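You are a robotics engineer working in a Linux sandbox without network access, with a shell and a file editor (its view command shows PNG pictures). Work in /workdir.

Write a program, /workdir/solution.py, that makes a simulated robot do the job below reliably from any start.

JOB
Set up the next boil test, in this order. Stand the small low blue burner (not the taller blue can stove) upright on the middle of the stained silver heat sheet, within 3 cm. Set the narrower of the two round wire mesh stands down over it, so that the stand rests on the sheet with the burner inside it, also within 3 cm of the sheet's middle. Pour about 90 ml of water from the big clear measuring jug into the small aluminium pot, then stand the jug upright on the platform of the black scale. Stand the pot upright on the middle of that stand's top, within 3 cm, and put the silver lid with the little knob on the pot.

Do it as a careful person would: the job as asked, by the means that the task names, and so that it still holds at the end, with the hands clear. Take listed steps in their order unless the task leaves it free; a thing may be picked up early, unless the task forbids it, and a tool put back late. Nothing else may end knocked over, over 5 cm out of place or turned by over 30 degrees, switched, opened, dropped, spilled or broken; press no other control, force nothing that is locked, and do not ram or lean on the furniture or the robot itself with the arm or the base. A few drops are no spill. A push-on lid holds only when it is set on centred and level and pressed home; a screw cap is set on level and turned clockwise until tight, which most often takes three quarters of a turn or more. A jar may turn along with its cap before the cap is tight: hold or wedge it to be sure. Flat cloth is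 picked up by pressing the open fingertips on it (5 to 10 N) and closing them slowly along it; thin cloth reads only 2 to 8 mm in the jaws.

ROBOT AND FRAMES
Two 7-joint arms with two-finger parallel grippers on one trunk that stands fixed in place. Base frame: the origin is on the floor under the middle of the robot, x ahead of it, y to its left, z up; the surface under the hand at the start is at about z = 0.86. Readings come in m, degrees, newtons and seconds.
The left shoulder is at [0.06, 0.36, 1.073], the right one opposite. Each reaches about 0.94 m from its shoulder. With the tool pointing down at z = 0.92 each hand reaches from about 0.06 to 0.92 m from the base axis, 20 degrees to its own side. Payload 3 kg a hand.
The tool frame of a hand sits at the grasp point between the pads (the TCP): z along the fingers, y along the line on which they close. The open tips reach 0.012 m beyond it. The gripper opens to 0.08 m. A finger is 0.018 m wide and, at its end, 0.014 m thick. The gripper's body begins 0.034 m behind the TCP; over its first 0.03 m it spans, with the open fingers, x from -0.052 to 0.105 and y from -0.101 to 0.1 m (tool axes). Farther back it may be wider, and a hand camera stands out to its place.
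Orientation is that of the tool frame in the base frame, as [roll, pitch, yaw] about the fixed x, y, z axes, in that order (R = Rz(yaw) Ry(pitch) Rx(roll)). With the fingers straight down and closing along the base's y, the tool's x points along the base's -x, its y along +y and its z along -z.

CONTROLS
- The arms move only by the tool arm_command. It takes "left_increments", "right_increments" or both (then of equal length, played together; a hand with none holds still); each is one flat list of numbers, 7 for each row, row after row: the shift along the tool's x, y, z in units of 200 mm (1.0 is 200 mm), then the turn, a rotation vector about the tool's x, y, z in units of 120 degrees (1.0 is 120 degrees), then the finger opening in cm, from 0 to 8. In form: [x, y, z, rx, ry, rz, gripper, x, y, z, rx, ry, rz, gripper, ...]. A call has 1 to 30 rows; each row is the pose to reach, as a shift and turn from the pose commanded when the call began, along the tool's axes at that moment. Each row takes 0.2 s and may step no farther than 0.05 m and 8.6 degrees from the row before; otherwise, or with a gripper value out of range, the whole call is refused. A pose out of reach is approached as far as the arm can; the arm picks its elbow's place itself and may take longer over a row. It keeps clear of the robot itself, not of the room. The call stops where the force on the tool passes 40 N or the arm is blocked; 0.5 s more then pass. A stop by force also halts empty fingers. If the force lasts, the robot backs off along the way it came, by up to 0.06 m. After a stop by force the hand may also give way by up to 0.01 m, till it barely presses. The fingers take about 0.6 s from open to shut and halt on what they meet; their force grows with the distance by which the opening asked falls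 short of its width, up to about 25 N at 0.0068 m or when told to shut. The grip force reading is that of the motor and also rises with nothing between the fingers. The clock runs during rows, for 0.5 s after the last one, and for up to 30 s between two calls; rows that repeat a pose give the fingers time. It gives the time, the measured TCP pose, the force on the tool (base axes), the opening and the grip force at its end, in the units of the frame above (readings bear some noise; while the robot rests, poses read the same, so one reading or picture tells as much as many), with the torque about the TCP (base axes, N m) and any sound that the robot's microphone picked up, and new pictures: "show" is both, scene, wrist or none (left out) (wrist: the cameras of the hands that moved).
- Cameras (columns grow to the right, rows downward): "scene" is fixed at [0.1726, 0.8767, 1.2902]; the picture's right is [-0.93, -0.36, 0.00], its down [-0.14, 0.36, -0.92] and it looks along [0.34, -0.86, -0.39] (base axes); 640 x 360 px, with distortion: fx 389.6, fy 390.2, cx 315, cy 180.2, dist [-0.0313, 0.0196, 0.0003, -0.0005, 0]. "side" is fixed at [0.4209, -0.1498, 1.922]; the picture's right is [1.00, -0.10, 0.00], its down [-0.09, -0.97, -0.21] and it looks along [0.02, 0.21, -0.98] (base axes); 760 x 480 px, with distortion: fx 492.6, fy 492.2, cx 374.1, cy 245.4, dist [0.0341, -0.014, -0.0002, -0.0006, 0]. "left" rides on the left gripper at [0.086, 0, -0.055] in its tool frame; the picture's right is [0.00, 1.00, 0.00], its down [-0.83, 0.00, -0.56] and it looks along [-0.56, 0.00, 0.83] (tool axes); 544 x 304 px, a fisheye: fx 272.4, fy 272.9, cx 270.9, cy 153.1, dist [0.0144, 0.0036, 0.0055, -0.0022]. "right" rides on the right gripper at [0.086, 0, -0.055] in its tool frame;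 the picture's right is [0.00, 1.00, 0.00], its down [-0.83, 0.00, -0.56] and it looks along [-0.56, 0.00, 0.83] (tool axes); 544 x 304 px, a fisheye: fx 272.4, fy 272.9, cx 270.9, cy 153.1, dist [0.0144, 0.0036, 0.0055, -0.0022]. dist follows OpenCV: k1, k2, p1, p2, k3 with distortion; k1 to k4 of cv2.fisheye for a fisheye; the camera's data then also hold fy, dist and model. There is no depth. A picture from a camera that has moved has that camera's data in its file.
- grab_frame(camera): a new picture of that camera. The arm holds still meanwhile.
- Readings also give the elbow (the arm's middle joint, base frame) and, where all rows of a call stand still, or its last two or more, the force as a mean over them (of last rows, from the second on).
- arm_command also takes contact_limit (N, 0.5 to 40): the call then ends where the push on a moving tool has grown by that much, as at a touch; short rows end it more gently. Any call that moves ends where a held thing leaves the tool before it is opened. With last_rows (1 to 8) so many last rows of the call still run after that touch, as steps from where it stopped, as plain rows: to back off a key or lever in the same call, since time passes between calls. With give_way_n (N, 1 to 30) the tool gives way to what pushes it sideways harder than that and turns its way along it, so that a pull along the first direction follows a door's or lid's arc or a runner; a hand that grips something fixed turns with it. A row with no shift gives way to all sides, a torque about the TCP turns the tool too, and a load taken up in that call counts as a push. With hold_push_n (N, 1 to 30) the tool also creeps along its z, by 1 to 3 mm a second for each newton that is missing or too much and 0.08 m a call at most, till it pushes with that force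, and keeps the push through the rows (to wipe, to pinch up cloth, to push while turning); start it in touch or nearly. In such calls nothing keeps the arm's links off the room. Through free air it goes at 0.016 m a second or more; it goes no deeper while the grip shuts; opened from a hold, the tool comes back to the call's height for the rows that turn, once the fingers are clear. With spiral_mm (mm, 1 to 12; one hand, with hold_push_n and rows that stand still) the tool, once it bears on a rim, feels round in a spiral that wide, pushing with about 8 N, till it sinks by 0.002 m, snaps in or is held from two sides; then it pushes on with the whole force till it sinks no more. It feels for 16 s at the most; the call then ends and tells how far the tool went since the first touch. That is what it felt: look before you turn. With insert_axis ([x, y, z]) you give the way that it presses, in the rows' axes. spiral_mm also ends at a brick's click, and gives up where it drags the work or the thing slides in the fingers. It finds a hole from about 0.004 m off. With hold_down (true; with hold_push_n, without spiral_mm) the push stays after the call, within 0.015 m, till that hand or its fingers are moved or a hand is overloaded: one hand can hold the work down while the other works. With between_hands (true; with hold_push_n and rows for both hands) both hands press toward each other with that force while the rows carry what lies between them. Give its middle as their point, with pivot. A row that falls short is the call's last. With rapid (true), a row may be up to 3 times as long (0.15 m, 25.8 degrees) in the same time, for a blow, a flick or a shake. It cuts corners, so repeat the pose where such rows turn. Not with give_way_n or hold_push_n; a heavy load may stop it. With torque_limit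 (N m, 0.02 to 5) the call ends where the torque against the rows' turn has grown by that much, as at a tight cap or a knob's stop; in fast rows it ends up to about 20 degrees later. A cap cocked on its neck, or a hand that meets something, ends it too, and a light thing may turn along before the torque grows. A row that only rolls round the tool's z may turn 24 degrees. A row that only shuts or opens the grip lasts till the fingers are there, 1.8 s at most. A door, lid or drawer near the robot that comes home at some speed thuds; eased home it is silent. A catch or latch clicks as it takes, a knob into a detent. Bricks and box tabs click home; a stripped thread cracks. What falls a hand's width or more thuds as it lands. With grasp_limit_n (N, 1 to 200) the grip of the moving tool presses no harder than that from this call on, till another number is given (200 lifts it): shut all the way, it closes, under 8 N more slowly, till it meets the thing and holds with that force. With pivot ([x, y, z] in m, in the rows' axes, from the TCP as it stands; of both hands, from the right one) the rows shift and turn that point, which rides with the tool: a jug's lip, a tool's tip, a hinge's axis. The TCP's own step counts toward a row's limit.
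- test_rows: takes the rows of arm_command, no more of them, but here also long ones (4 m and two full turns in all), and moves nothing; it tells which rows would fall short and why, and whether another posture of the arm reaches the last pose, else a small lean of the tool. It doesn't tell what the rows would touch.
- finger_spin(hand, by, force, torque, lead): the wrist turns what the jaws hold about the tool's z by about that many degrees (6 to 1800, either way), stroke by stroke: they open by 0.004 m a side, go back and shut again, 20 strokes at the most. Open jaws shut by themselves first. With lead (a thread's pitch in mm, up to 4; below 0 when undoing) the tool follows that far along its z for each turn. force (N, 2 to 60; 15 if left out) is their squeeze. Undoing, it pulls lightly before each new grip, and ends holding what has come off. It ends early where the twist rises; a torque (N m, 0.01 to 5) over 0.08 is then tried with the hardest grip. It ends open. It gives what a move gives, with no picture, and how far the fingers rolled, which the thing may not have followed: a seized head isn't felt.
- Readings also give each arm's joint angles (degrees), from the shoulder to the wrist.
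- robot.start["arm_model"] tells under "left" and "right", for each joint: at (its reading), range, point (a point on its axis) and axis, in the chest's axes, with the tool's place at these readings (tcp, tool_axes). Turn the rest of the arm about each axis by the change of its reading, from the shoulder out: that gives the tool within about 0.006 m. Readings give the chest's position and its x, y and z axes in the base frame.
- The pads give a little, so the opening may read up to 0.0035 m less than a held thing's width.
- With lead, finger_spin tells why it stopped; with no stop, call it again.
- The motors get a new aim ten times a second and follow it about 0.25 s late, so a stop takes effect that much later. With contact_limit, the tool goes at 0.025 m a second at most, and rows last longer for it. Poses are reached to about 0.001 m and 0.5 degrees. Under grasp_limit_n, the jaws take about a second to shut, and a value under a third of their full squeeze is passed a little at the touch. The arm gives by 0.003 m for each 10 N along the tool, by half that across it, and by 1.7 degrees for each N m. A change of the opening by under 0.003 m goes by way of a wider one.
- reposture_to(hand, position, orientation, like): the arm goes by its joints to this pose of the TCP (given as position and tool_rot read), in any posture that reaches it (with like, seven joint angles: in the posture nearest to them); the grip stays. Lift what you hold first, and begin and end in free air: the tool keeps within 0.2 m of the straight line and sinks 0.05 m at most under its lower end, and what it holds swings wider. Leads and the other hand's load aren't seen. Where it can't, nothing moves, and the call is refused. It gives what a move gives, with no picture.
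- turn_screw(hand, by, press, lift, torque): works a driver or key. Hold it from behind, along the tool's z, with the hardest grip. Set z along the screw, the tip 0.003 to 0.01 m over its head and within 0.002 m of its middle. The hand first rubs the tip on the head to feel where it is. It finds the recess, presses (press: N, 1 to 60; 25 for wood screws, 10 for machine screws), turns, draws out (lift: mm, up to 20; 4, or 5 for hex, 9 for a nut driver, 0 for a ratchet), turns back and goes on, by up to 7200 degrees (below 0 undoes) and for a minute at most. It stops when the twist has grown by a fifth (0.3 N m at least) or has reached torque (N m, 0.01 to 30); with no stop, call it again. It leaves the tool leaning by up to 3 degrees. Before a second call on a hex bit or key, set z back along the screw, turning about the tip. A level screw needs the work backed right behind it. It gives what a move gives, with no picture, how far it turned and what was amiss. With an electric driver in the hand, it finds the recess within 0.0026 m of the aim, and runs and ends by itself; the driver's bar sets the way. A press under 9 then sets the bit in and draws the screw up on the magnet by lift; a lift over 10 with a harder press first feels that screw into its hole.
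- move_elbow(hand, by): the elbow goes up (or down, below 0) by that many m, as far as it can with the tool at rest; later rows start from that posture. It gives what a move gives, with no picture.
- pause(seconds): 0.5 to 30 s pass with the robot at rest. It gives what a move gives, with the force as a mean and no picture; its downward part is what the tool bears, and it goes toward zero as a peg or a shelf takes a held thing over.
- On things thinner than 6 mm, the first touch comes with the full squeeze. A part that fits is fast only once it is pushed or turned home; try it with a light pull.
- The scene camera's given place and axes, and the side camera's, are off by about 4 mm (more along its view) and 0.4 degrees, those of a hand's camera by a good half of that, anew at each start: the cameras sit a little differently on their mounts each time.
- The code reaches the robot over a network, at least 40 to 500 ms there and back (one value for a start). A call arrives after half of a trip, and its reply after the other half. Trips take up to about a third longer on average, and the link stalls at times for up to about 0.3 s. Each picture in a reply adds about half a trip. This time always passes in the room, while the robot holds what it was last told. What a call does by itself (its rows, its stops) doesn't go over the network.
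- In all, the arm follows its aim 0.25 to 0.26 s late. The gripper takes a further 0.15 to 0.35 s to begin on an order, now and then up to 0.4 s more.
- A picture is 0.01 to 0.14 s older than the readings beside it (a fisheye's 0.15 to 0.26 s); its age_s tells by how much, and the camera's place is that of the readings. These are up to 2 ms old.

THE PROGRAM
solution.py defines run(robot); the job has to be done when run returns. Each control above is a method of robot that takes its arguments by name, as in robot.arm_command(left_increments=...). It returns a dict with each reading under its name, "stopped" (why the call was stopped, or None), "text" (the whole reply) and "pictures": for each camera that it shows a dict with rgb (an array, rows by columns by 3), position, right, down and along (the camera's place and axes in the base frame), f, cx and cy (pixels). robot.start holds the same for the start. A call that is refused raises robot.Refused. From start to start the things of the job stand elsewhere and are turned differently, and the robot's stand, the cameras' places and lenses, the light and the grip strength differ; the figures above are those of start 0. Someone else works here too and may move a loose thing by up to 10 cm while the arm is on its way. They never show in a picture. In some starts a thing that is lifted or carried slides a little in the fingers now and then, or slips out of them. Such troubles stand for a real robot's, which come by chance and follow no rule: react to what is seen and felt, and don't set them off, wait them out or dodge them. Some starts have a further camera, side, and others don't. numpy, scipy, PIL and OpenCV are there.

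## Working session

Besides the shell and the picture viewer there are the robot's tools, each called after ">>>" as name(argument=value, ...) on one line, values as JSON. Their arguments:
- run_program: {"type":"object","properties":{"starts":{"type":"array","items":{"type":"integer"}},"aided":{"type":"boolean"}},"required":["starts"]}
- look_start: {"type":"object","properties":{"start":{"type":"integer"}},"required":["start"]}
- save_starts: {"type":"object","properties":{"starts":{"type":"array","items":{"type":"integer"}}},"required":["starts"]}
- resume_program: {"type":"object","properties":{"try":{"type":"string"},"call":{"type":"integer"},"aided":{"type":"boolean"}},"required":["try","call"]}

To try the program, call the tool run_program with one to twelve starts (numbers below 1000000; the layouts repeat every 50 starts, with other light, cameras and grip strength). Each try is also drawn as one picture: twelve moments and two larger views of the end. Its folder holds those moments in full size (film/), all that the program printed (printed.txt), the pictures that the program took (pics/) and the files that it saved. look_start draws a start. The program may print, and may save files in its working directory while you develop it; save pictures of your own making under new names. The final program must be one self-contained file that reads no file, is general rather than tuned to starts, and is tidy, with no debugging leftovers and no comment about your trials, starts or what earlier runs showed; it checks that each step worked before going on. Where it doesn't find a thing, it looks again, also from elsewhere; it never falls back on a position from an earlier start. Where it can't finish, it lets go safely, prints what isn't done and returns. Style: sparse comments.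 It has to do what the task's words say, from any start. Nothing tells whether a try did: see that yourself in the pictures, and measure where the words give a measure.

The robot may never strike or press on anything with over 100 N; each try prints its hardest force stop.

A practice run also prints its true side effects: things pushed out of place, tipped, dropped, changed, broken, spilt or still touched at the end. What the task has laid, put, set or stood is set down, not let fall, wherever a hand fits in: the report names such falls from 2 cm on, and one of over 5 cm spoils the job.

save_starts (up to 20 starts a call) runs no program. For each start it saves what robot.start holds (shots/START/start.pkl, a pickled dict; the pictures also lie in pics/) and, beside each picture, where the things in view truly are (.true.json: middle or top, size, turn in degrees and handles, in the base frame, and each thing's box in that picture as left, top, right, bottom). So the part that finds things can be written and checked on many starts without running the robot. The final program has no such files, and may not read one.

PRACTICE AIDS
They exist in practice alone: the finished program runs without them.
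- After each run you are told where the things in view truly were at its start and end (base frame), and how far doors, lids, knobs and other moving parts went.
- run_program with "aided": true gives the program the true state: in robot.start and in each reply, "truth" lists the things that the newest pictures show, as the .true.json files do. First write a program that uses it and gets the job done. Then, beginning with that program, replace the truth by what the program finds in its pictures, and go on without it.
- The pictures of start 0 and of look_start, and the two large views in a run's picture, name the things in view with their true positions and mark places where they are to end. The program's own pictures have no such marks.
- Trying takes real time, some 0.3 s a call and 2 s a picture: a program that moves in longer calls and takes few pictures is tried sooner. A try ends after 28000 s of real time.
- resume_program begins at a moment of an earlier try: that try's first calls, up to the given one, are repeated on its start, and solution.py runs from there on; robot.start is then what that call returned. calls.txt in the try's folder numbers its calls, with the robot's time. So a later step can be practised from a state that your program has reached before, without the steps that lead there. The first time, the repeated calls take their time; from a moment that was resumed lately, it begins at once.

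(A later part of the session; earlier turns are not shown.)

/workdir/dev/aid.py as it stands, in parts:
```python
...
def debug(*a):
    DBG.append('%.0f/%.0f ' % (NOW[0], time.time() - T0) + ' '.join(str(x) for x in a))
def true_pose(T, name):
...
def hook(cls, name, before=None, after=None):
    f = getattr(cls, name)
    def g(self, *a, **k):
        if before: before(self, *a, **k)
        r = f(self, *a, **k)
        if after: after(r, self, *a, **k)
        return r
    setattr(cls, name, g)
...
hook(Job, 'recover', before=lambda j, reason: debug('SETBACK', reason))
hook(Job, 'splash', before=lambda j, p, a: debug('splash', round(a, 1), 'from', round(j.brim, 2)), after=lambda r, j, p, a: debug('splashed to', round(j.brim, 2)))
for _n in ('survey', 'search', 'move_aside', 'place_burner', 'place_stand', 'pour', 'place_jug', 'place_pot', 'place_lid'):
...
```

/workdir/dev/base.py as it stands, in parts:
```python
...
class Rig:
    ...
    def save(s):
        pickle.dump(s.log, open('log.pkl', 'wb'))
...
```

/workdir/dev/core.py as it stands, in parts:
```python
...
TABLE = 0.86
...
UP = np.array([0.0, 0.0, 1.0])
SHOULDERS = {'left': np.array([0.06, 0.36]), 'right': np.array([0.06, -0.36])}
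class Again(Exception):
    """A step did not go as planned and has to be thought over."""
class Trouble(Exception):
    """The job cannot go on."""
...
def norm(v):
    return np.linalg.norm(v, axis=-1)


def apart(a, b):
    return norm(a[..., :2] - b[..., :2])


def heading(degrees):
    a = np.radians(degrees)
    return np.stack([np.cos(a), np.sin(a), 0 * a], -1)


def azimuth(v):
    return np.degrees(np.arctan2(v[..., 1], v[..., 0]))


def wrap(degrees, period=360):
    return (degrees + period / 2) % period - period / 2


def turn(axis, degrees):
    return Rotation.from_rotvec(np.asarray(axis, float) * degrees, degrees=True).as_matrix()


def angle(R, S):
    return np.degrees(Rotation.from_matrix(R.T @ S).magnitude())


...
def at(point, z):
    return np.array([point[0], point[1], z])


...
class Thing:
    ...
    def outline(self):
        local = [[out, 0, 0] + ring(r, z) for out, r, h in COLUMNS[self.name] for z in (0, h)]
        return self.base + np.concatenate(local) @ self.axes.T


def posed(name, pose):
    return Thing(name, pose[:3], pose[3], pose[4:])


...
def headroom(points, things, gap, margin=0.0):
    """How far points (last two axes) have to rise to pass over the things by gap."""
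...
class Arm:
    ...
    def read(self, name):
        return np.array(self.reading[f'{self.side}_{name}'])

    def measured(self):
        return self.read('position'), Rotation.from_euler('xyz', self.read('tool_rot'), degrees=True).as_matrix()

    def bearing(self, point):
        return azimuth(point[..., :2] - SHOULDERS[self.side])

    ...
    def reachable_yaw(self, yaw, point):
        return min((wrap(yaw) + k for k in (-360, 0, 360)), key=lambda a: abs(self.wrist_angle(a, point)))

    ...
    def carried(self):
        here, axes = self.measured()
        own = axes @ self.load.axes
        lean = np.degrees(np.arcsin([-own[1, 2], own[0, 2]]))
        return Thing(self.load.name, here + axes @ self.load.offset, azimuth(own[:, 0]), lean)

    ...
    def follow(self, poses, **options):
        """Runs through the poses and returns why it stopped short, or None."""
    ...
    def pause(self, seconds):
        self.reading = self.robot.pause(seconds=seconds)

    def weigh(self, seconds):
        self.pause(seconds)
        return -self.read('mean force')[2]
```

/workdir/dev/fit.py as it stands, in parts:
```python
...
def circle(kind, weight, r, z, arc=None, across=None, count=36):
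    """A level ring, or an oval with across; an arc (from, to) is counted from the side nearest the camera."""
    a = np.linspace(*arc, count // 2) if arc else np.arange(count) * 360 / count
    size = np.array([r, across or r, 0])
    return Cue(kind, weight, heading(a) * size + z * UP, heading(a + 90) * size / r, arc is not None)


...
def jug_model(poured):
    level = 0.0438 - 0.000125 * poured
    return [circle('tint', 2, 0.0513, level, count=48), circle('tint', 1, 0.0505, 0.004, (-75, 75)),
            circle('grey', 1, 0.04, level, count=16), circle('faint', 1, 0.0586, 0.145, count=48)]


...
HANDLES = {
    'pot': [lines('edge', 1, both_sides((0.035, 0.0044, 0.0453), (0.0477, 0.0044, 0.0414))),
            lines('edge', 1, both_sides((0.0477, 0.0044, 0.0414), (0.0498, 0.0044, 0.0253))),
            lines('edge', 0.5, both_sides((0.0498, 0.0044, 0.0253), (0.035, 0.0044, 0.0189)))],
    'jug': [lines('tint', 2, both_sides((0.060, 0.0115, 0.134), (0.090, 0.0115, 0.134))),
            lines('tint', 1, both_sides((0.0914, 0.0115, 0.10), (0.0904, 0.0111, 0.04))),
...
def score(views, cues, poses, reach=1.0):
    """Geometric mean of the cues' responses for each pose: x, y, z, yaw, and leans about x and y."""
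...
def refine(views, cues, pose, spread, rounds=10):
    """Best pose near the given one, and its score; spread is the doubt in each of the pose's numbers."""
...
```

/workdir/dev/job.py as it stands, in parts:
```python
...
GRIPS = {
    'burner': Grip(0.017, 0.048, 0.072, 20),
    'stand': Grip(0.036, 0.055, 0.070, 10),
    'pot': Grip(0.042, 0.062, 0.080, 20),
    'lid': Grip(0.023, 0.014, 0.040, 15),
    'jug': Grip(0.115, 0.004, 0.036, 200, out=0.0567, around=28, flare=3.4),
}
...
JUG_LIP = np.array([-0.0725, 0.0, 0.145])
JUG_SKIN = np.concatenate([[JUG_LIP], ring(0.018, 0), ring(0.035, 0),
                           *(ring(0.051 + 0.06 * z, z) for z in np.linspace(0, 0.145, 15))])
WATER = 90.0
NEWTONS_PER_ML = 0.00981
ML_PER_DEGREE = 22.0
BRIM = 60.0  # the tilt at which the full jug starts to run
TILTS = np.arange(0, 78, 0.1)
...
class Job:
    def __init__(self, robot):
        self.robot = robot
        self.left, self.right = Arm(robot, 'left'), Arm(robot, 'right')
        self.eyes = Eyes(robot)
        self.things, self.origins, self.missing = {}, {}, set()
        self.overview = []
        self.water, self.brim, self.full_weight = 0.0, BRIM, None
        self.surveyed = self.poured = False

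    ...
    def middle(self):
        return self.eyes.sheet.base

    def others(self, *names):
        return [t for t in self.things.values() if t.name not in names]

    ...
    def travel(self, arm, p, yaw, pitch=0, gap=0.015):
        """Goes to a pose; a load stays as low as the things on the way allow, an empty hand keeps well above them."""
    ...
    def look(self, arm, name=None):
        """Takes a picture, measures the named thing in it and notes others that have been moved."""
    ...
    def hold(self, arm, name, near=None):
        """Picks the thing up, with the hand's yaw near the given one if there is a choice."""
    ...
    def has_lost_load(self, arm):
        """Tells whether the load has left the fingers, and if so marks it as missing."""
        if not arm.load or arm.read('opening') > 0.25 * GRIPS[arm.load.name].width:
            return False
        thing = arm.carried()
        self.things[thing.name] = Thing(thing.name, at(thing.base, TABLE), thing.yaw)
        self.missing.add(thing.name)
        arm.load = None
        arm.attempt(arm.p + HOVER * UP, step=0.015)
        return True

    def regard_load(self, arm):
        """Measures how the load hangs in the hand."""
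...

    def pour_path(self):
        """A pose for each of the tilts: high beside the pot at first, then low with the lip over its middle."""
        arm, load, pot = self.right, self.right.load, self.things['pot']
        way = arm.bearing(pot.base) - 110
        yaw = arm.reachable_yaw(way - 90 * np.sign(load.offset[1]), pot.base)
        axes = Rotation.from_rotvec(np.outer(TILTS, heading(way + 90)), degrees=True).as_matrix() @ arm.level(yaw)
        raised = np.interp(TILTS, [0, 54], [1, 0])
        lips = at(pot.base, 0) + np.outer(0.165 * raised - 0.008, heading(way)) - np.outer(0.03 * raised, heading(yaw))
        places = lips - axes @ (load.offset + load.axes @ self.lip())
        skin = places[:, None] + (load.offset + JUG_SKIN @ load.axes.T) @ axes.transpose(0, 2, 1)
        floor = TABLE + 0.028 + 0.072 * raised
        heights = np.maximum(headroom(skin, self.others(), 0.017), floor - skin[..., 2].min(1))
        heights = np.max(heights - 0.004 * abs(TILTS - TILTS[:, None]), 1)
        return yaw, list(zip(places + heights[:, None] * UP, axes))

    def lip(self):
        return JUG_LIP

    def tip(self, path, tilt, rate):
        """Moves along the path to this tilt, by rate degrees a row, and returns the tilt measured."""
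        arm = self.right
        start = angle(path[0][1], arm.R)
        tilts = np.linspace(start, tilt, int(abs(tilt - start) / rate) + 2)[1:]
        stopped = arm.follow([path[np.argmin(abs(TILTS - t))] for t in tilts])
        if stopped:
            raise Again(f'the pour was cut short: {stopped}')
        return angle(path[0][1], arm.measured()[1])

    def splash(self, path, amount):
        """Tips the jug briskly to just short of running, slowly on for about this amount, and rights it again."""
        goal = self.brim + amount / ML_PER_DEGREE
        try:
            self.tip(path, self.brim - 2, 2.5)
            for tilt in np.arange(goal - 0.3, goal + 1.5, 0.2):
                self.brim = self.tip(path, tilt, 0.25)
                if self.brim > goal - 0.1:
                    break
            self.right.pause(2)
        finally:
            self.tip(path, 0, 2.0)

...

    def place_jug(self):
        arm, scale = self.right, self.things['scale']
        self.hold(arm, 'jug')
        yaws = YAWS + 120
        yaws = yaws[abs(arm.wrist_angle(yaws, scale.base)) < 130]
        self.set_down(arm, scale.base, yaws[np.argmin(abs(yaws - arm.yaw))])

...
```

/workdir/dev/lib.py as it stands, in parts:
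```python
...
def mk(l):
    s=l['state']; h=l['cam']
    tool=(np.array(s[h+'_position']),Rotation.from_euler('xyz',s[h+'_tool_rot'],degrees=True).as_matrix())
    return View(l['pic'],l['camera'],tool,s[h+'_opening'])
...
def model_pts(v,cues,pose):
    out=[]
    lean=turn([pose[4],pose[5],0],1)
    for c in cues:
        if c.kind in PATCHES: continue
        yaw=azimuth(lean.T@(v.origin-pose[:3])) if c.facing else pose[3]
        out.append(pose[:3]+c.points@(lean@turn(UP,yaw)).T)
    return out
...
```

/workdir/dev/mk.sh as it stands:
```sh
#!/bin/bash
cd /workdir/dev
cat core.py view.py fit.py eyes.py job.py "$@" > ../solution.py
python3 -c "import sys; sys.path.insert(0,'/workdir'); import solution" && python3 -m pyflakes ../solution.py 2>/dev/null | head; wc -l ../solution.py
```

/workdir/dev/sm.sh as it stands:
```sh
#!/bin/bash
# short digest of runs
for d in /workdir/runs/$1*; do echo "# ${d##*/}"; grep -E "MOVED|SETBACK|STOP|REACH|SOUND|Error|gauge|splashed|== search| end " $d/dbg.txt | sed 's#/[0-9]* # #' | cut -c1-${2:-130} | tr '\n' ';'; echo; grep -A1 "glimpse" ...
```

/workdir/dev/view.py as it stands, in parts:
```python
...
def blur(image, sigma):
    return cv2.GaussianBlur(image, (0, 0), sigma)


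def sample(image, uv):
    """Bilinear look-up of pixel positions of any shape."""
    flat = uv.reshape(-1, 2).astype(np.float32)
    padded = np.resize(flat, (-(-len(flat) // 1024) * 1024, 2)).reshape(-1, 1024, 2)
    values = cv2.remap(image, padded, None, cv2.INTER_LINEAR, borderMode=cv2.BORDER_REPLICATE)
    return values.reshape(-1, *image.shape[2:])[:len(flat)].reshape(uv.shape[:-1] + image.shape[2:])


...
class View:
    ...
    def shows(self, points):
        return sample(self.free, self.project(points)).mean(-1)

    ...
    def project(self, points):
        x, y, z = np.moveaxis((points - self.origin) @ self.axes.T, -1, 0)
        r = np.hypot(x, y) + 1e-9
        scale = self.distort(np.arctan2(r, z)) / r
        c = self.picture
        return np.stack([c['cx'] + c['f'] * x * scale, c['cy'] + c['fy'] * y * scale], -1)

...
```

```bash
cd /workdir/dev; python3 - <<'EOF'
s=open('job.py').read()
def rep(a,b,n=1):
    global s
    assert s.count(a)==n,(a,s.count(a))
    s=s.replace(a,b)
def cut(a,b,new):
    global s
    i=s.index(a); j=s.index(b,i); s=s[:i]+new+s[j:]
rep("BRIM = 60.0  # the tilt at which the full jug starts to run","BRIM = 57.5  # the full jug does not run below this tilt")
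rep("self.water, self.brim, self.full_weight = 0.0, BRIM, None","self.water, self.full_weight = 0.0, None")
cut("    def pour_path(","    def place_jug(",'''    def pour_path(self):
        """A pose for each of the tilts: from where the jug hangs till its spout is low over the pot's middle."""
        arm, load, jug = self.right, self.right.load, self.right.carried()
        axes = Rotation.from_rotvec(np.outer(TILTS, heading(jug.yaw - 90)), degrees=True).as_matrix() @ arm.R
        raised = np.interp(TILTS, [0, BRIM - 4], [1, 0])
        places = self.things['pot'].base + 0.008 * heading(jug.yaw) - axes @ (load.offset + load.axes @ JUG_LIP)
        places += np.outer(raised, at(arm.p - places[0], 0))
        skin = places[:, None] + (load.offset + JUG_SKIN @ load.axes.T) @ axes.transpose(0, 2, 1)
        floor = np.interp(raised, [0, 1], [TABLE + 0.028, jug.base[2]])
        heights = np.maximum(headroom(skin, self.others(), 0.017), floor - skin[..., 2].min(1))
        heights = np.max(heights - 0.004 * abs(TILTS - TILTS[:, None]), 1)
        return list(zip(places + heights[:, None] * UP, axes))

    def tip(self, path, tilt, rate):
        """Moves along the path to this tilt, by rate degrees a row, and returns the tilt measured."""
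        arm = self.right
        start = angle(path[0][1], arm.R)
        tilts = np.linspace(start, tilt, int(abs(tilt - start) / rate) + 2)[1:]
        stopped = arm.follow([path[np.argmin(abs(TILTS - t))] for t in tilts])
        if stopped:
            raise Again(f'the pour was cut short: {stopped}')
        return angle(path[0][1], arm.measured()[1])

    def splash(self, path, goal):
        """Creeps on till the measured tilt is at the goal, lets the water run, and eases off."""
        for tilt in np.arange(goal - 0.3, goal + 1.5, 0.2):
            reached = self.tip(path, tilt, 0.25)
            if reached > goal - 0.1:
                break
        self.right.pause(2)
        self.tip(path, tilt - 2.5, 0.5)
        return reached

    def gauge(self):
        """Weighs the jug to learn how much has left it."""
        arm = self.right
        weight = arm.weigh(60 if self.full_weight else 90)
        if arm.is_empty():
            raise Again('the jug slipped out')
        self.full_weight = self.full_weight or weight
        self.water = max(self.full_weight - weight, 0) / NEWTONS_PER_ML
        self.poured = self.water > WATER - 6
        self.eyes.models['jug'] = jug_model(self.water)

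    def measure_out(self, path):
        """Pours by splashes, each reckoned from the weight after the last."""
        tilt = BRIM + self.water / ML_PER_DEGREE
        self.tip(path, tilt, 2.2)
        while not self.poured:
            goal = tilt + (WATER - self.water) / ML_PER_DEGREE
            if goal > TILTS[-1] - 2:
                raise Trouble('the jug gives too little water')
            tilt = self.splash(path, goal)
            self.gauge()

    def pour(self):
        arm = self.right
        self.hold(arm, 'jug')
        pot = self.things['pot']
        yaw = arm.reachable_yaw(arm.bearing(pot.base) + 70 - (arm.carried().yaw - arm.yaw), pot.base)
        beside = np.sign(arm.load.offset[1]) * heading(yaw + 90)
        self.travel(arm, pot.base + 0.215 * UP + 0.04 * beside - 0.02 * heading(yaw), yaw)
        self.gauge()
        self.regard_load(arm)
        if apart(self.look(arm, 'pot').base, pot.base) > 0.006:
            raise Again('the pot has moved')
        if not self.poured:
            path = self.pour_path()
            try:
                self.measure_out(path)
            finally:
                self.tip(path, 0, 2.0)

''')
rep("""        if not arm.load or arm.read('opening') > 0.25 * GRIPS[arm.load.name].width:""","        if not arm.load or not arm.is_empty():")
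open('job.py','w').write(s)
s=open('core.py').read()
cut("    def weigh(","XXXX" if False else "        return -self.read('mean force')[2]","")
s=s.replace("        return -self.read('mean force')[2]",'''    def weigh(self, seconds):
        weights = []
        for _ in range(seconds // 30):
            self.pause(30)
            weights.append(-self.read('mean force')[2])
        return np.mean(weights)

    def is_empty(self):
        return self.read('opening') < 0.0012''')
open('core.py','w').write(s)
s=open('aid.py').read()
rep("hook(Job, 'splash', before=lambda j, p, a: debug('splash', round(a, 1), 'from', round(j.brim, 2)), after=lambda r, j, p, a: debug('splashed to', round(j.brim, 2)))","hook(Job, 'splash', after=lambda r, j, p, a: debug('splashed to', round(r, 2), 'goal', round(a, 2)))")
open('aid.py','w').write(s)
EOF
tail -22 core.py; cat lib.py | head -40
cat > p12.py <<'EOF'
from lib import *
for r in sys.argv[1:]:
    L=load(r)
    for i,l in enumerate(L):
        if l['load'] and l['load'][0]=='jug' and l['tag'].startswith('regard'):
            v=mk(l); t=posed('jug',l['load'][1]); tp=true_pose(l['truth'],'jug')
            p,s=refine([v],jug_model(l['water']),t.pose,[.002,.002,.003,0,0,0])
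            turns=np.arange(-30,30,1.0); P=p+np.outer(turns,[0,0,0,1,0,0]); out=[]
            for cues in [HANDLES['jug']]+[[c] for c in HANDLES['jug']]:
                sc=score([v],cues,P,1.4); out.append(f"{wrap(P[np.argmax(sc),3]-tp[3]):.0f}({sc.max():.2f})")
            print(r,i,f'{s:.2f} was {wrap(p[3]-tp[3]):.0f}',*out)
EOF
python3 p12.py 020_start0 019_start26 019_start35
```

```text
    def rub_in(self):
        """Circles under a light push, so that a lid's skirt finds the opening."""
        radii = np.interp(np.arange(30), [0, 5, 22, 27], [0, 0.002, 0.002, 0])
        self.follow([(self.p + r * heading(30 * k), self.R) for k, r in enumerate(radii)], hold_push_n=2)
        self.p = self.measured()[0]

    def fingers(self, opening, force=200):
        self.opening = opening
        self.follow([(self.p, self.R)] * 6, grasp_limit_n=force)

    def pause(self, seconds):
        self.reading = self.robot.pause(seconds=seconds)

    def weigh(self, seconds):
        weights = []
        for _ in range(seconds // 30):
            self.pause(30)
            weights.append(-self.read('mean force')[2])
        return np.mean(weights)

    def is_empty(self):
        return self.read('opening') < 0.0012
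import sys, pickle, glob, os
_D='/workdir/dev/'
for _f in ('core.py','view.py','fit.py','eyes.py','job.py'):
    exec(compile(open(_D+_f).read(),_f,'exec'))
from mont import mont
def load(run):
    L,C=pickle.load(open(glob.glob(f'/workdir/runs/{run}/log.pkl')[0],'rb'))
    cams={}
    for s,(m,w) in C.items():
        c=Camera.__new__(Camera); c.mount=m; c.wood=w; cams[s]=c
    for l in L: l['camera']=cams[l['cam']]
    return L
def mk(l):
    s=l['state']; h=l['cam']
    tool=(np.array(s[h+'_position']),Rotation.from_euler('xyz',s[h+'_tool_rot'],degrees=True).as_matrix())
    return View(l['pic'],l['camera'],tool,s[h+'_opening'])
def zoom(v,centre,half_px=80,k=4,curves=(),img=None,txt=''):
    c=v.project(np.asarray(centre)); x0=int(c[0]-half_px); y0=int(c[1]-half_px)
    M=np.array([[k,0,-k*x0],[0,k,-k*y0]],float)
    im=cv2.warpAffine(v.picture['rgb'][...,::-1].copy() if img is None else img,M,(int(2*half_px*k),int(2*half_px*k)),flags=cv2.INTER_CUBIC)
    cols=[(0,255,0),(0,0,255),(255,255,0),(0,255,255),(255,0,255),(255,128,0)]
    for i,P in enumerate(curves):
        for p in (v.project(P)-[x0,y0])*k: cv2.circle(im,(int(round(p[0])),int(round(p[1]))),1,cols[i%6],-1)
    cv2.putText(im,txt,(3,12),0,0.45,(0,255,255))
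    return im
NAMES = {'burner': 'small blue burner', 'stand': 'small mesh pot stand', 'pot': 'aluminium pot', 'lid': 'aluminium pot lid', 'jug': 'water jug', 'scale': 'scale platform','sheet':'aluminium heat sheet'}
def true_pose(T,name):
    t=T[NAMES[name]]
    if name=='scale': return np.array([*t['top'],t['yaw']+90,0,0])
    if name=='sheet': return np.array([t['centre'][0]+0.001,t['centre'][1]+0.0055,SHEET,t['yaw']+90,0,0])
    hh={'burner':0.011,'lid':0.0105,'pot':0.0293,'stand':0.0183,'jug':0.0723}[name]
    b=at(t['centre'],t['centre'][2]-hh); yaw=t['yaw']
    for z in (TABLE,SHEET,PLATFORM):
        if abs(b[2]-z)<0.0009: b[2]=z
    if name=='jug': b=b-0.0145*heading(yaw)
    if name=='pot': b=b-0.0051*heading(yaw+90)-0.0018*heading(yaw); yaw+=125
    return np.array([*b,yaw,0,0])
def model_pts(v,cues,pose):
    out=[]
    lean=turn([pose[4],pose[5],0],1)
020_start0 9 0.57 was 6 4(0.20) 31(0.27) 4(0.37) -0(0.45) 9(0.56)
020_start0 10 0.60 was 5 28(0.22) 29(0.41) -14(0.32) -18(0.18) 5(0.68)
020_start0 12 0.60 was 5 28(0.21) 28(0.37) -14(0.31) 3(0.14) 5(0.62)
020_start0 14 0.53 was 6 30(0.22) 30(0.42) -14(0.33) -2(0.15) 10(0.72)
020_start0 16 0.47 was 5 34(0.16) 34(0.43) -11(0.15) 0(0.17) -4(0.23)
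020_start0 18 0.57 was 6 -24(0.17) 30(0.13) 6(0.35) 1(0.38) 13(0.57)
019_start26 2 0.55 was -1 -9(0.18) -31(0.13) 3(0.43) -1(0.51) -9(0.26)
019_start26 7 0.51 was 6 1(0.22) 34(0.23) 4(0.49) -0(0.48) 1(0.47)
019_start35 2 0.61 was -1 23(0.22) 23(0.42) -13(0.32) -0(0.28) 27(0.46)
019_start35 7 0.60 was 2 -2(0.22) 30(0.43) 3(0.34) -1(0.31) 4(0.76)
```

```bash
cd /workdir/dev; sed -i "s/'jug': Grip(0.115, 0.004, 0.036, 200, out=0.0567, around=28, flare=3.4)/'jug': Grip(0.115, 0.0035, 0.036, 200, out=0.0567, around=34, flare=3.4)/" job.py; ./mk.sh aid.py; python3 - <<'EOF'
from lib import *
import json
out=[]
for k in range(40):
    T={}
    for f in glob.glob(f'/workdir/shots/{k}/pics/*.true.json'):
        j=json.load(open(f)); j=j if isinstance(j,list) else j.get('things',j)
        T.update({t['name']:t for t in j})
    if 'water jug' not in T: out.append(f'{k}:?'); continue
    p=true_pose(T,'jug'); s=p[:3]+0.0567*heading(p[3]+34); b=azimuth(s[:2]-SHOULDERS['right']); w=wrap(-(p[3]+34-90-b)+45)
    out.append(f"{k}:{w:.0f}{'M' if abs(w)>145 else ''}/r{norm(s[:2]-SHOULDERS['right']):.2f}")
print(' '.join(out))
EOF
ls ../runs | sed 's/.*start//' | sort -n | uniq | tr '\n' ' '
```

```text
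1261 ../solution.py
0:128/r0.58 1:82/r0.54 2:135/r0.54 3:-161M/r0.46 4:17/r0.53 5:90/r0.51 6:129/r0.50 7:82/r0.49 8:-154M/r0.59 9:-171M/r0.42 10:-135/r0.46 11:134/r0.52 12:76/r0.45 13:24/r0.44 14:-54/r0.51 15:118/r0.50 16:-136/r0.50 17:-178M/r0.59 18:-50/r0.47 19:150M/r0.43 20:-63/r0.38 21:-118/r0.57 22:-140/r0.43 23:-105/r0.50 24:142/r0.50 25:-65/r0.54 26:-139/r0.50 27:-43/r0.48 28:127/r0.59 29:161M/r0.43 30:-174M/r0.51 31:-20/r0.33 32:-40/r0.47 33:-56/r0.40 34:86/r0.47 35:50/r0.64 36:-65/r0.43 37:146M/r0.49 38:43/r0.43 39:-42/r0.47
0 1 2 3 5 14 15 20 21 22 23 24 26 34 35 38 
```

>>> run_program(starts=[8,26,35,31], aided=true)

```text
start 8: the program ran to its end; ended at 603 s after 217 calls; force stops 0; side effects: none; picture: runs/021_start8/film.png
truly, at the start (base frame, m): small blue burner middle [0.507, 0.282, 0.871], turned -43.0 degrees; aluminium heat sheet middle [0.694, 0.229, 0.861], turned -90.0 degrees; small mesh pot stand middle [0.739, 0.268, 0.88], turned -62.0 degrees; water jug middle [0.41, 0.091, 0.932], turned -57.0 degrees; aluminium pot middle [0.711, 0.163, 0.891], turned -90.0 degrees; scale platform top [0.512, -0.22, 0.878], turned -90.0 degrees; small mesh pot stand top top [0.739, 0.268, 0.898], turned -90.0 degrees; aluminium pot lid middle [0.434, 0.396, 0.87], turned 88.0 degrees; square mesh trivet middle [0.695, 0.495, 0.861], turned -82.0 degrees; thermometer probe middle [0.856, 0.122, 0.981], turned -90.0 degrees; scale power button middle [0.432, -0.177, 0.876], slid to -0.0 (shut 0.0, open 0.002); black digital scale middle [0.49, -0.22, 0.869], turned -90.0 degrees; white bottle cap middle [0.74, -0.145, 0.867], turned -90.0 degrees; kit bin lid middle [0.938, -0.025, 1.023], turned to -0.0 degrees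 (shut 0.0, open 110.0); enamel mug middle [0.7, -0.27, 0.9], turned -120.0 degrees
truly, at the end (base frame, m): small blue burner middle [0.686, 0.227, 0.873], turned -42.0 degrees; aluminium heat sheet middle [0.694, 0.229, 0.861], turned -90.0 degrees; small mesh pot stand middle [0.685, 0.231, 0.88], turned -63.0 degrees; water jug middle [0.51, -0.204, 0.95], turned 104.0 degrees; aluminium pot middle [0.691, 0.227, 0.928], turned -90.0 degrees; scale platform top [0.512, -0.22, 0.878], turned -90.0 degrees; small mesh pot stand top top [0.685, 0.231, 0.898], turned -91.0 degrees; aluminium pot lid middle [0.686, 0.227, 0.966], turned 88.0 degrees; scale tare button middle [0.432, -0.263, 0.876], slid to -0.0 (shut 0.0, open 0.002); black digital scale middle [0.49, -0.22, 0.869], turned -90.0 degrees; scale power button middle [0.432, -0.177, 0.876], slid to -0.0 (shut 0.0, open 0.002); teaspoon middle [0.605, -0.3, 0.867], turned -87.0 degrees; sponge middle [0.64, -0.465, 0.876]
truly, parts that move: scale power button slides from 0 (shut) to 2 (open) mm: -0 at the start, -0 to -0 on the way, -0 at the end; kit bin lid turns from 0 (shut) to 110 (open) degrees: -0 at the start, -0 to -0 on the way, -0 at the end; scale tare button slides from 0 (shut) to 2 (open) mm: -0 at the start, -0 to -0 on the way, -0 at the end; thermometer power button slides from 0 (shut) to 2 (open) mm: -0 at the start, -0 to -0 on the way, -0 at the end; lighter trigger slides from 0 (shut) to 3 (open) mm: -0 at the start, -0 to -0 on the way, -0 at the end
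The boil test is set up.
Water poured, by weight: 85 ml
603/1484 end water 85.1 setbacks []

start 26: the program ran to its end; ended at 760 s after 245 calls; force stops 0; side effects: none; picture: runs/021_start26/film.png
truly, at the start (base frame, m): small blue burner middle [0.285, 0.31, 0.871], turned -85.0 degrees; aluminium heat sheet middle [0.644, 0.179, 0.861], turned -90.0 degrees; small mesh pot stand middle [0.689, 0.218, 0.88], turned -62.0 degrees; water jug middle [0.359, 0.035, 0.932], turned -72.0 degrees; aluminium pot middle [0.661, 0.113, 0.891], turned -90.0 degrees; scale platform top [0.462, -0.27, 0.878], turned -90.0 degrees; small mesh pot stand top top [0.689, 0.218, 0.898], turned -90.0 degrees; aluminium pot lid middle [0.464, 0.464, 0.87], turned -132.0 degrees; thermometer probe middle [0.806, 0.072, 0.981], turned -90.0 degrees; kit bin lid middle [0.888, -0.075, 1.023], turned to -0.0 degrees (shut 0.0, open 110.0); square mesh trivet middle [0.645, 0.445, 0.861], turned -82.0 degrees; white bottle cap middle [0.69, -0.195, 0.867], turned -90.0 degrees; clear water bottle middle [0.802, 0.079, 0.958], turned -90.0 degrees; braided probe lead middle [0.813, 0.062, 0.937]; scale power button middle [0.382, -0.227, 0.876], slid to -0.0 (shut 0.0, open 0.002); enamel mug middle [0.65, -0.32, 0.9], turned -120.0 degrees
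truly, at the end (base frame, m): small blue burner middle [0.634, 0.177, 0.873], turned -91.0 degrees; aluminium heat sheet middle [0.644, 0.179, 0.861], turned -90.0 degrees; small mesh pot stand middle [0.635, 0.178, 0.88], turned -62.0 degrees; water jug middle [0.459, -0.253, 0.95], turned 111.0 degrees; aluminium pot middle [0.639, 0.178, 0.928], turned -89.0 degrees; scale platform top [0.462, -0.27, 0.878], turned -90.0 degrees; small mesh pot stand top top [0.635, 0.178, 0.898], turned -90.0 degrees; aluminium pot lid middle [0.634, 0.177, 0.966], turned -133.0 degrees; scale tare button middle [0.382, -0.313, 0.876], slid to -0.0 (shut 0.0, open 0.002); black digital scale middle [0.44, -0.27, 0.869], turned -90.0 degrees; scale power button middle [0.382, -0.227, 0.876], slid to -0.0 (shut 0.0, open 0.002); teaspoon middle [0.555, -0.35, 0.867], turned -87.0 degrees; sponge middle [0.59, -0.515, 0.876]; lighter trigger middle [0.567, 0.64, 0.881], slid to -0.0 (shut 0.0, open 0.003); enamel mug middle [0.65, -0.32, 0.9], turned -120.0 degrees; square mesh trivet middle [0.645, 0.445, 0.861], turned -82.0 degrees
truly, parts that move: kit bin lid turns from 0 (shut) to 110 (open) degrees: -0 at the start, -0 to -0 on the way, -0 at the end; scale power button slides from 0 (shut) to 2 (open) mm: -0 at the start, -0 to -0 on the way, -0 at the end; scale tare button slides from 0 (shut) to 2 (open) mm: -0 at the start, -0 to -0 on the way, -0 at the end; lighter trigger slides from 0 (shut) to 3 (open) mm: -0 at the start, -0 to -0 on the way, -0 at the end; stopwatch start button slides from 0 (shut) to 2 (open) mm: -0 at the start, -0 to -0 on the way, -0 at the end; stopwatch reset button slides from 0 (shut) to 2 (open) mm: -0 at the start, -0 to -0 on the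 way, -0 at the end
The boil test is set up.
Water poured, by weight: 101 ml
760/1950 end water 101.1 setbacks []

start 35: the program ran to its end; ended at 673 s after 223 calls; force stops 0; side effects: none; picture: runs/021_start35/film.png
truly, at the start (base frame, m): small blue burner middle [0.421, 0.154, 0.871], turned -93.0 degrees; aluminium heat sheet middle [0.744, 0.229, 0.861], turned -90.0 degrees; small mesh pot stand middle [0.789, 0.268, 0.88], turned -62.0 degrees; water jug middle [0.534, 0.075, 0.932], turned 98.0 degrees; aluminium pot middle [0.761, 0.163, 0.891], turned -90.0 degrees; scale platform top [0.562, -0.22, 0.878], turned -90.0 degrees; small mesh pot stand top top [0.789, 0.268, 0.898], turned -90.0 degrees; aluminium pot lid middle [0.399, 0.239, 0.87], turned 159.0 degrees; scale power button middle [0.482, -0.177, 0.876], slid to -0.0 (shut 0.0, open 0.002); black digital scale middle [0.54, -0.22, 0.869], turned -90.0 degrees; white bottle cap middle [0.79, -0.145, 0.867], turned -90.0 degrees; enamel mug middle [0.75, -0.27, 0.9], turned -120.0 degrees; scale tare button middle [0.482, -0.263, 0.876], slid to -0.0 (shut 0.0, open 0.002); teaspoon middle [0.655, -0.3, 0.867], turned -87.0 degrees; thermometer probe middle [0.906, 0.122, 0.981], turned -90.0 degrees; kit bin lid middle [0.988, -0.025, 1.023], turned to -0.0 degrees (shut 0.0, open 110.0)
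truly, at the end (base frame, m): small blue burner middle [0.735, 0.227, 0.873], turned -53.0 degrees; aluminium heat sheet middle [0.744, 0.229, 0.861], turned -90.0 degrees; small mesh pot stand middle [0.733, 0.228, 0.88], turned -60.0 degrees; water jug middle [0.56, -0.206, 0.95], turned 96.0 degrees; aluminium pot middle [0.74, 0.231, 0.928], turned -58.0 degrees; scale platform top [0.562, -0.22, 0.878], turned -90.0 degrees; small mesh pot stand top top [0.733, 0.228, 0.898], turned -88.0 degrees; aluminium pot lid middle [0.735, 0.228, 0.966], turned 156.0 degrees; scale tare button middle [0.482, -0.263, 0.876], slid to -0.0 (shut 0.0, open 0.002); scale power button middle [0.482, -0.177, 0.876], slid to -0.0 (shut 0.0, open 0.002); black digital scale middle [0.54, -0.22, 0.869], turned -90.0 degrees; teaspoon middle [0.655, -0.3, 0.867], turned -87.0 degrees; sponge middle [0.69, -0.465, 0.876]
truly, parts that move: scale power button slides from 0 (shut) to 2 (open) mm: -0 at the start, -0 to -0 on the way, -0 at the end; scale tare button slides from 0 (shut) to 2 (open) mm: -0 at the start, -0 to -0 on the way, -0 at the end; kit bin lid turns from 0 (shut) to 110 (open) degrees: -0 at the start, -0 to -0 on the way, -0 at the end; thermometer power button slides from 0 (shut) to 2 (open) mm: -0 at the start, -0 to -0 on the way, -0 at the end; thermometer unit button slides from 0 (shut) to 2 (open) mm: -0 at the start, -0 to -0 on the way, -0 at the end
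Trying again: the pot has moved
The boil test is set up.
Water poured, by weight: 91 ml
673/1658 end water 91.4 setbacks ['the pot has moved']

start 31: the program ran to its end; ended at 807 s after 229 calls; force stops 0; side effects: spilled 51 ml or g; something was spilt; picture: runs/021_start31/film.png
truly, at the start (base frame, m): small blue burner middle [0.461, 0.366, 0.871], turned -5.0 degrees; aluminium heat sheet middle [0.644, 0.179, 0.861], turned -90.0 degrees; small mesh pot stand middle [0.689, 0.218, 0.88], turned -62.0 degrees; water jug middle [0.335, -0.113, 0.932], turned 165.0 degrees; aluminium pot middle [0.661, 0.113, 0.891], turned -90.0 degrees; scale platform top [0.462, -0.27, 0.878], turned -90.0 degrees; small mesh pot stand top top [0.689, 0.218, 0.898], turned -90.0 degrees; aluminium pot lid middle [0.405, 0.165, 0.87], turned 120.0 degrees; square mesh trivet middle [0.645, 0.445, 0.861], turned -82.0 degrees; scale power button middle [0.382, -0.227, 0.876], slid to -0.0 (shut 0.0, open 0.002); flat brown burner middle [0.765, 0.285, 0.867], turned -30.0 degrees; black digital scale middle [0.44, -0.27, 0.869], turned -90.0 degrees; thermometer probe middle [0.806, 0.072, 0.981], turned -90.0 degrees; small measuring cup middle [0.745, 0.455, 0.88], turned -70.0 degrees; white bottle cap middle [0.69, -0.195, 0.867], turned -90.0 degrees; silver snuffer cap middle [0.799, 0.221, 0.869], turned -90.0 degrees
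truly, at the end (base frame, m): small blue burner middle [0.636, 0.178, 0.873], turned -5.0 degrees; aluminium heat sheet middle [0.644, 0.179, 0.861], turned -90.0 degrees; small mesh pot stand middle [0.633, 0.18, 0.88], turned -62.0 degrees; water jug middle [0.46, -0.285, 0.95], turned -91.0 degrees; aluminium pot middle [0.639, 0.18, 0.928], turned -90.0 degrees; scale platform top [0.462, -0.27, 0.878], turned -90.0 degrees; small mesh pot stand top top [0.633, 0.18, 0.898], turned -90.0 degrees; aluminium pot lid middle [0.633, 0.179, 0.966], turned 120.0 degrees; scale tare button middle [0.382, -0.313, 0.876], slid to -0.0 (shut 0.0, open 0.002); black digital scale middle [0.44, -0.27, 0.869], turned -90.0 degrees; scale power button middle [0.382, -0.227, 0.876], slid to -0.0 (shut 0.0, open 0.002); teaspoon middle [0.555, -0.35, 0.867], turned -87.0 degrees; sponge middle [0.59, -0.515, 0.876]; lighter trigger middle [0.567, 0.64, 0.881], slid to -0.0 (shut 0.0, open 0.003); enamel mug middle [0.65, -0.32, 0.9], turned -120.0 degrees; square mesh trivet middle [0.645, 0.445, 0.861], turned -82.0 degrees
truly, parts that move: scale power button slides from 0 (shut) to 2 (open) mm: -0 at the start, -0 to -0 on the way, -0 at the end; scale tare button slides from 0 (shut) to 2 (open) mm: -0 at the start, -0 to -0 on the way, -0 at the end; lighter trigger slides from 0 (shut) to 3 (open) mm: -0 at the start, -0 to -0 on the way, -0 at the end; stopwatch start button slides from 0 (shut) to 2 (open) mm: -0 at the start, -0 to -0 on the way, -0 at the end; kit bin lid turns from 0 (shut) to 110 (open) degrees: -0 at the start, -0 to -0 on the way, -0 at the end
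Trying again: the jug has moved
Trying again: the lid has moved
The boil test is set up.
Water poured, by weight: 87 ml
807/2829 end water 87.0 setbacks ['the jug has moved', 'the lid has moved']
```

```bash
cd /workdir/dev; ./sm.sh 021 60 | cut -c1-700; sed -n '/== pour/,/== place_jug/p' ../runs/021_start31/dbg.txt | grep -v weigh | cut -c1-130; grep -E "orient jug|fit jug" ../runs/021_start31/dbg.txt | head -4 | cut -c1-130
```

```text
# 021_start26
126    MOVED aluminium pot [0.582, 0.061, 0.905] -> [0.579, ;397 gauge 0.0;418 splashed to 61.62 goal 61.59;479 gauge 30.2;491 splashed to 64.37 goal 64.34;552 gauge 80.7;562 splashed to 64.81 goal 64.79;624 gauge 101.1;701    MOVED aluminium pot [0.641, 0.174, 0.942] -> [0.641, ;760 end water 101.1 setbacks [];
lid err [0.4 1.2 0.5] tilt 3 
# 021_start31
122    MOVED aluminium pot [0.582, 0.063, 0.905] -> [0.579, ;223 SETBACK the jug has moved;355 gauge 0.0;376 splashed to 61.62 goal 61.59;438 gauge 0.0;450 splashed to 65.92 goal 65.71;511 gauge 0.0;523 splashed to 70.26 goal 70.01;585 gauge 60.5;595 splashed to 71.64 goal 71.6;656 gauge 87.0;685    MOVED water jug [0.457, -0.286, 0.969] -> [0.46, -0.2;744    MOVED aluminium pot lid [0.405, 0.165, 0.87] -> [0.43;744 SETBACK the lid has moved;807 end water 87.0 setbacks ['the jug has moved', 'the lid h;
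lid err [-0.7  1.2  0.5] tilt 3 
# 021_start35
88    MOVED aluminium pot [0.761, 0.163, 0.891] -> [0.682, 0;88 SETBACK the pot has moved;337 gauge 0.0;356 splashed to 61.57 goal 61.59;417 gauge 36.9;426 splashed to 63.98 goal 63.98;488 gauge 80.7;496 splashed to 64.45 goal 64.4;557 gauge 91.4;673 end water 91.4 setbacks ['the pot has moved'];
lid err [-0.9  0.6  0.5] tilt 3 
# 021_start8
120    MOVED aluminium pot [0.631, 0.009, 0.902] -> [0.63, 0;327 gauge 0.0;345 splashed to 61.49 goal 61.59;406 gauge 28.5;417 splashed to 64.59 goal 64.29;478 gauge 85.1;501    MOVED water jug [0.507, -0.201, 0.965] -> [0.51, -0.2;599    MOVED small mesh pot stand [0.686, 0.228, 0.88] -> [0;603 end water 85.1 setbacks [];
lid err [0.5 0.8 0.5] tilt 2 
213/531 == pour
223/546 pic 25 look<hold<pour
223/546   fit jug 0.68 shift [-0.7 -0.6  0. ] err [-0.6  1.   0.3] 1d tilt 0 
223/546   orient jug 166->7 err [-0.6  1.   0.3] -158d tilt 0
223/546 SETBACK the jug has moved
228/551 == pour
235/562 pic 26 look<hold<pour
235/562   fit pot 0.65 shift [2.  1.8 0. ] err [1.  1.7 0.3] 2d tilt 0 
235/563   fit jug 0.68 shift [ 1.5 -0.2  0. ] err [0.9 0.8 0.3] -158d tilt 0 
242/573 pic 27 look<hold<pour
242/573   fit jug 0.65 shift [0.3 0.3 0. ] err [1.2 1.1 0.3] -158d tilt 0 
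252/589 fingers 0 0.0029 None
255/601 pic 28 regard_load<hold<pour
255/601   fit jug 0.62 shift [  0.    1.6 -13.6] err [ 0.6  0.6 -0.5] -158d tilt 0 
255/601   fit jug 0.62 shift [0.3 0.9 0.4] err [ 0.9  1.5 -0.1] -158d tilt 0 [ 0.1 -0.1]
355/765 gauge 0.0
357/771 pic 29 regard_load<pour<g
357/771   fit jug 0.60 shift [ 2.   1.4 -1. ] err [ 0.5  2.  -1.3] -158d tilt 1 
357/772   fit jug 0.61 shift [-1.   0.2  0.5] err [-0.5  2.2 -0.8] -158d tilt 1 [0.7 1. ]
359/778 pic 30 look<pour<g
359/779   fit pot 0.62 shift [0.4 2.1 0. ] err [-0.6  1.9  0.3] 2d tilt 0 
376/861 splashed to 61.62 goal 61.59
438/972 gauge 0.0
450/1033 splashed to 65.92 goal 65.71
511/1154 gauge 0.0
523/1317 splashed to 70.26 goal 70.01
585/2032 gauge 60.5
595/2200 splashed to 71.64 goal 71.6
656/2384 gauge 87.0
665/2451 == place_jug
8/58   fit jug 0.61 shift [-0.   0.4  0. ] err [ 0.9 -2.6  0.3] -165d tilt 0 
8/58   orient jug 0->165 err [ 0.9 -2.6  0.3] 0d tilt 0
55/141   fit jug 0.66 shift [-0.9  4.2  0. ] err [0.1 1.6 0.3] 0d tilt 0 
223/546   fit jug 0.68 shift [-0.7 -0.6  0. ] err [-0.6  1.   0.3] 1d tilt 0 
```

```bash
cd /workdir/dev; tail -12 lib.py; python3 - <<'EOF'
from lib import *
L=load('021_start31'); out=[]
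for i in (25,26):
    l=L[i]; v=mk(l); tp=true_pose(l['truth'],'jug')
    im=np.clip(l['pic']['rgb'][...,::-1]*1.5,0,255).astype(np.uint8).copy()
    red=cv2.cvtColor(np.clip(160+500*v.red,0,255).astype(np.uint8),cv2.COLOR_GRAY2BGR)
    for k,P in enumerate(model_pts(v,HANDLES['jug'],tp)):
        for p in v.project(P): cv2.circle(red,(int(p[0]),int(p[1])),1,(0,255,0),-1)
    q=tp.copy(); q[3]=7
    for k,P in enumerate(model_pts(v,HANDLES['jug'],q)):
        for p in v.project(P): cv2.circle(red,(int(p[0]),int(p[1])),1,(0,0,255),-1)
    out.append(np.hstack([im,red]))
cv2.imwrite('/workdir/m.png',np.vstack(out))
EOF
```

```text
    if name=='pot': b=b-0.0051*heading(yaw+90)-0.0018*heading(yaw); yaw+=125
    return np.array([*b,yaw,0,0])
def model_pts(v,cues,pose):
    out=[]
    lean=turn([pose[4],pose[5],0],1)
    for c in cues:
        if c.kind in PATCHES: continue
        yaw=azimuth(lean.T@(v.origin-pose[:3])) if c.facing else pose[3]
        out.append(pose[:3]+c.points@(lean@turn(UP,yaw)).T)
    return out
def bgr(l): return l['pic']['rgb'][...,::-1].copy()
np.set_printoptions(precision=2,suppress=True,linewidth=200)
```

View /workdir/m.png

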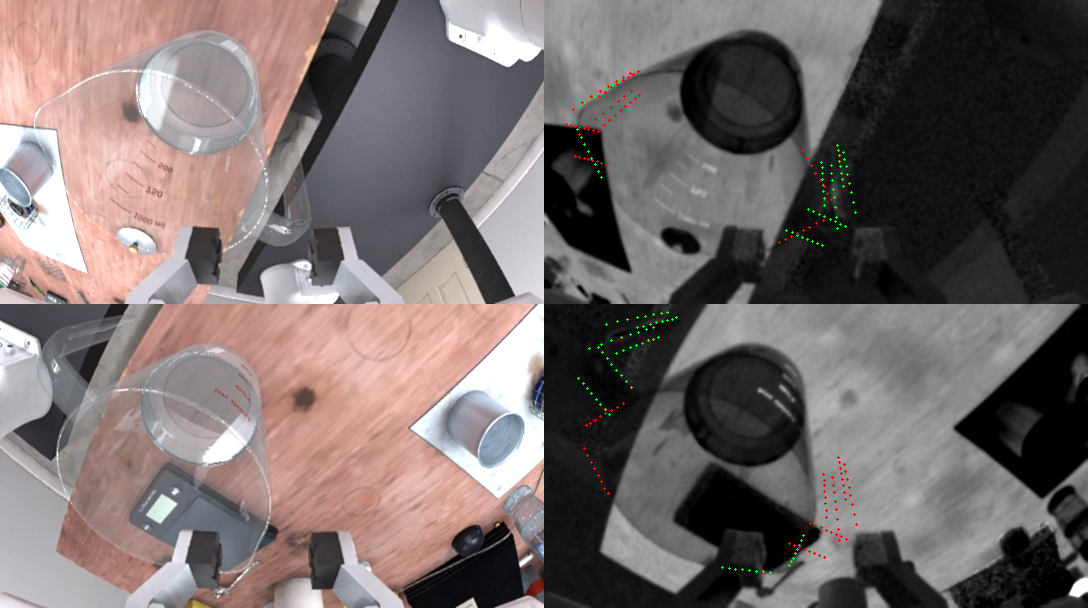

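```bash
cd /workdir/dev; cat > p13.py <<'EOF'
from lib import *
# cache of pictures with the jug standing
D=[]
for d in sorted(glob.glob('/workdir/runs/*')):
    r=d.split('/')[-1]
    if r<'009' or not os.path.exists(d+'/log.pkl'): continue
    try: L=load(r)
    except Exception as e: continue
    for i,l in enumerate(L):
        if l['cam']!='right' or 'water jug' not in l['truth']: continue
        if 'water jug' not in l.get('now',['water jug']): continue
        tp=true_pose(l['truth'],'jug'); v=mk(l)
        held=bool(l['load'])
        if l['truth']['water jug'].get('tilt',0)>1 or v.shows(posed('jug',tp).outline())<0.35: continue
        D.append(dict(run=r,i=i,tag=l['tag'],l={k:l[k] for k in ('pic','state','cam','camera','water')},tp=tp,held=held,dist=norm(v.origin-tp[:3])))
pickle.dump(D,open('/tmp/jugs.pkl','wb'))
import collections
print(len(D),collections.Counter(d['tag'][:14] for d in D))
A=np.arange(-180,180,0.5); Z=np.arange(0.15,0.0,-0.0005)
P=(0.0503+0.058*Z)[:,None,None]*heading(A)[None]+Z[:,None,None]*UP
acc=0;n=1e-6
for d in D:
    if d['dist']>0.3: continue
    v=mk(d['l']); p,s=refine([v],jug_model(d['l']['water']),d['tp'],[.001,.001,0,0,0,0]); p[3]=d['tp'][3]
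    uv=v.project(p[:3]+P@turn(UP,p[3]).T); f=sample(v.free,uv)
    logs=np.log(v.picture['rgb'].astype(np.float32)+12); g=logs[...,1]; red=logs[...,0]-g
    m=np.dstack([g-cv2.medianBlur(g,5),blur(red,0.7)-blur(red,3)])
    acc=acc+np.clip(sample(m,uv),-.1,.1)*f[...,None]; n=n+f[...,None]
M=acc/n
im=np.vstack([np.clip(128+k*M[...,j],0,255) for j,k in ((0,2500),(1,4000))]).astype(np.uint8)
cv2.imwrite('/workdir/m.png',cv2.resize(im,None,fx=1.6,fy=1.3)); np.save('/tmp/M.npy',M)
EOF
python3 p13.py
```

```text
146 Counter({'look<hold<pour': 27, '<genexpr><surv': 23, 'survey<g<work': 20, 'look<set_down<': 14, 'regard_load<ho': 11, 'look<pour<g': 11, 'survey<g<run': 8, 'regard_load<po': 7, 'search<g<work': 6, 'look<hold<run': 6, 'regard_load<se': 6, 'regard_load<ga': 4, 'run<run<<modul': 3})
```

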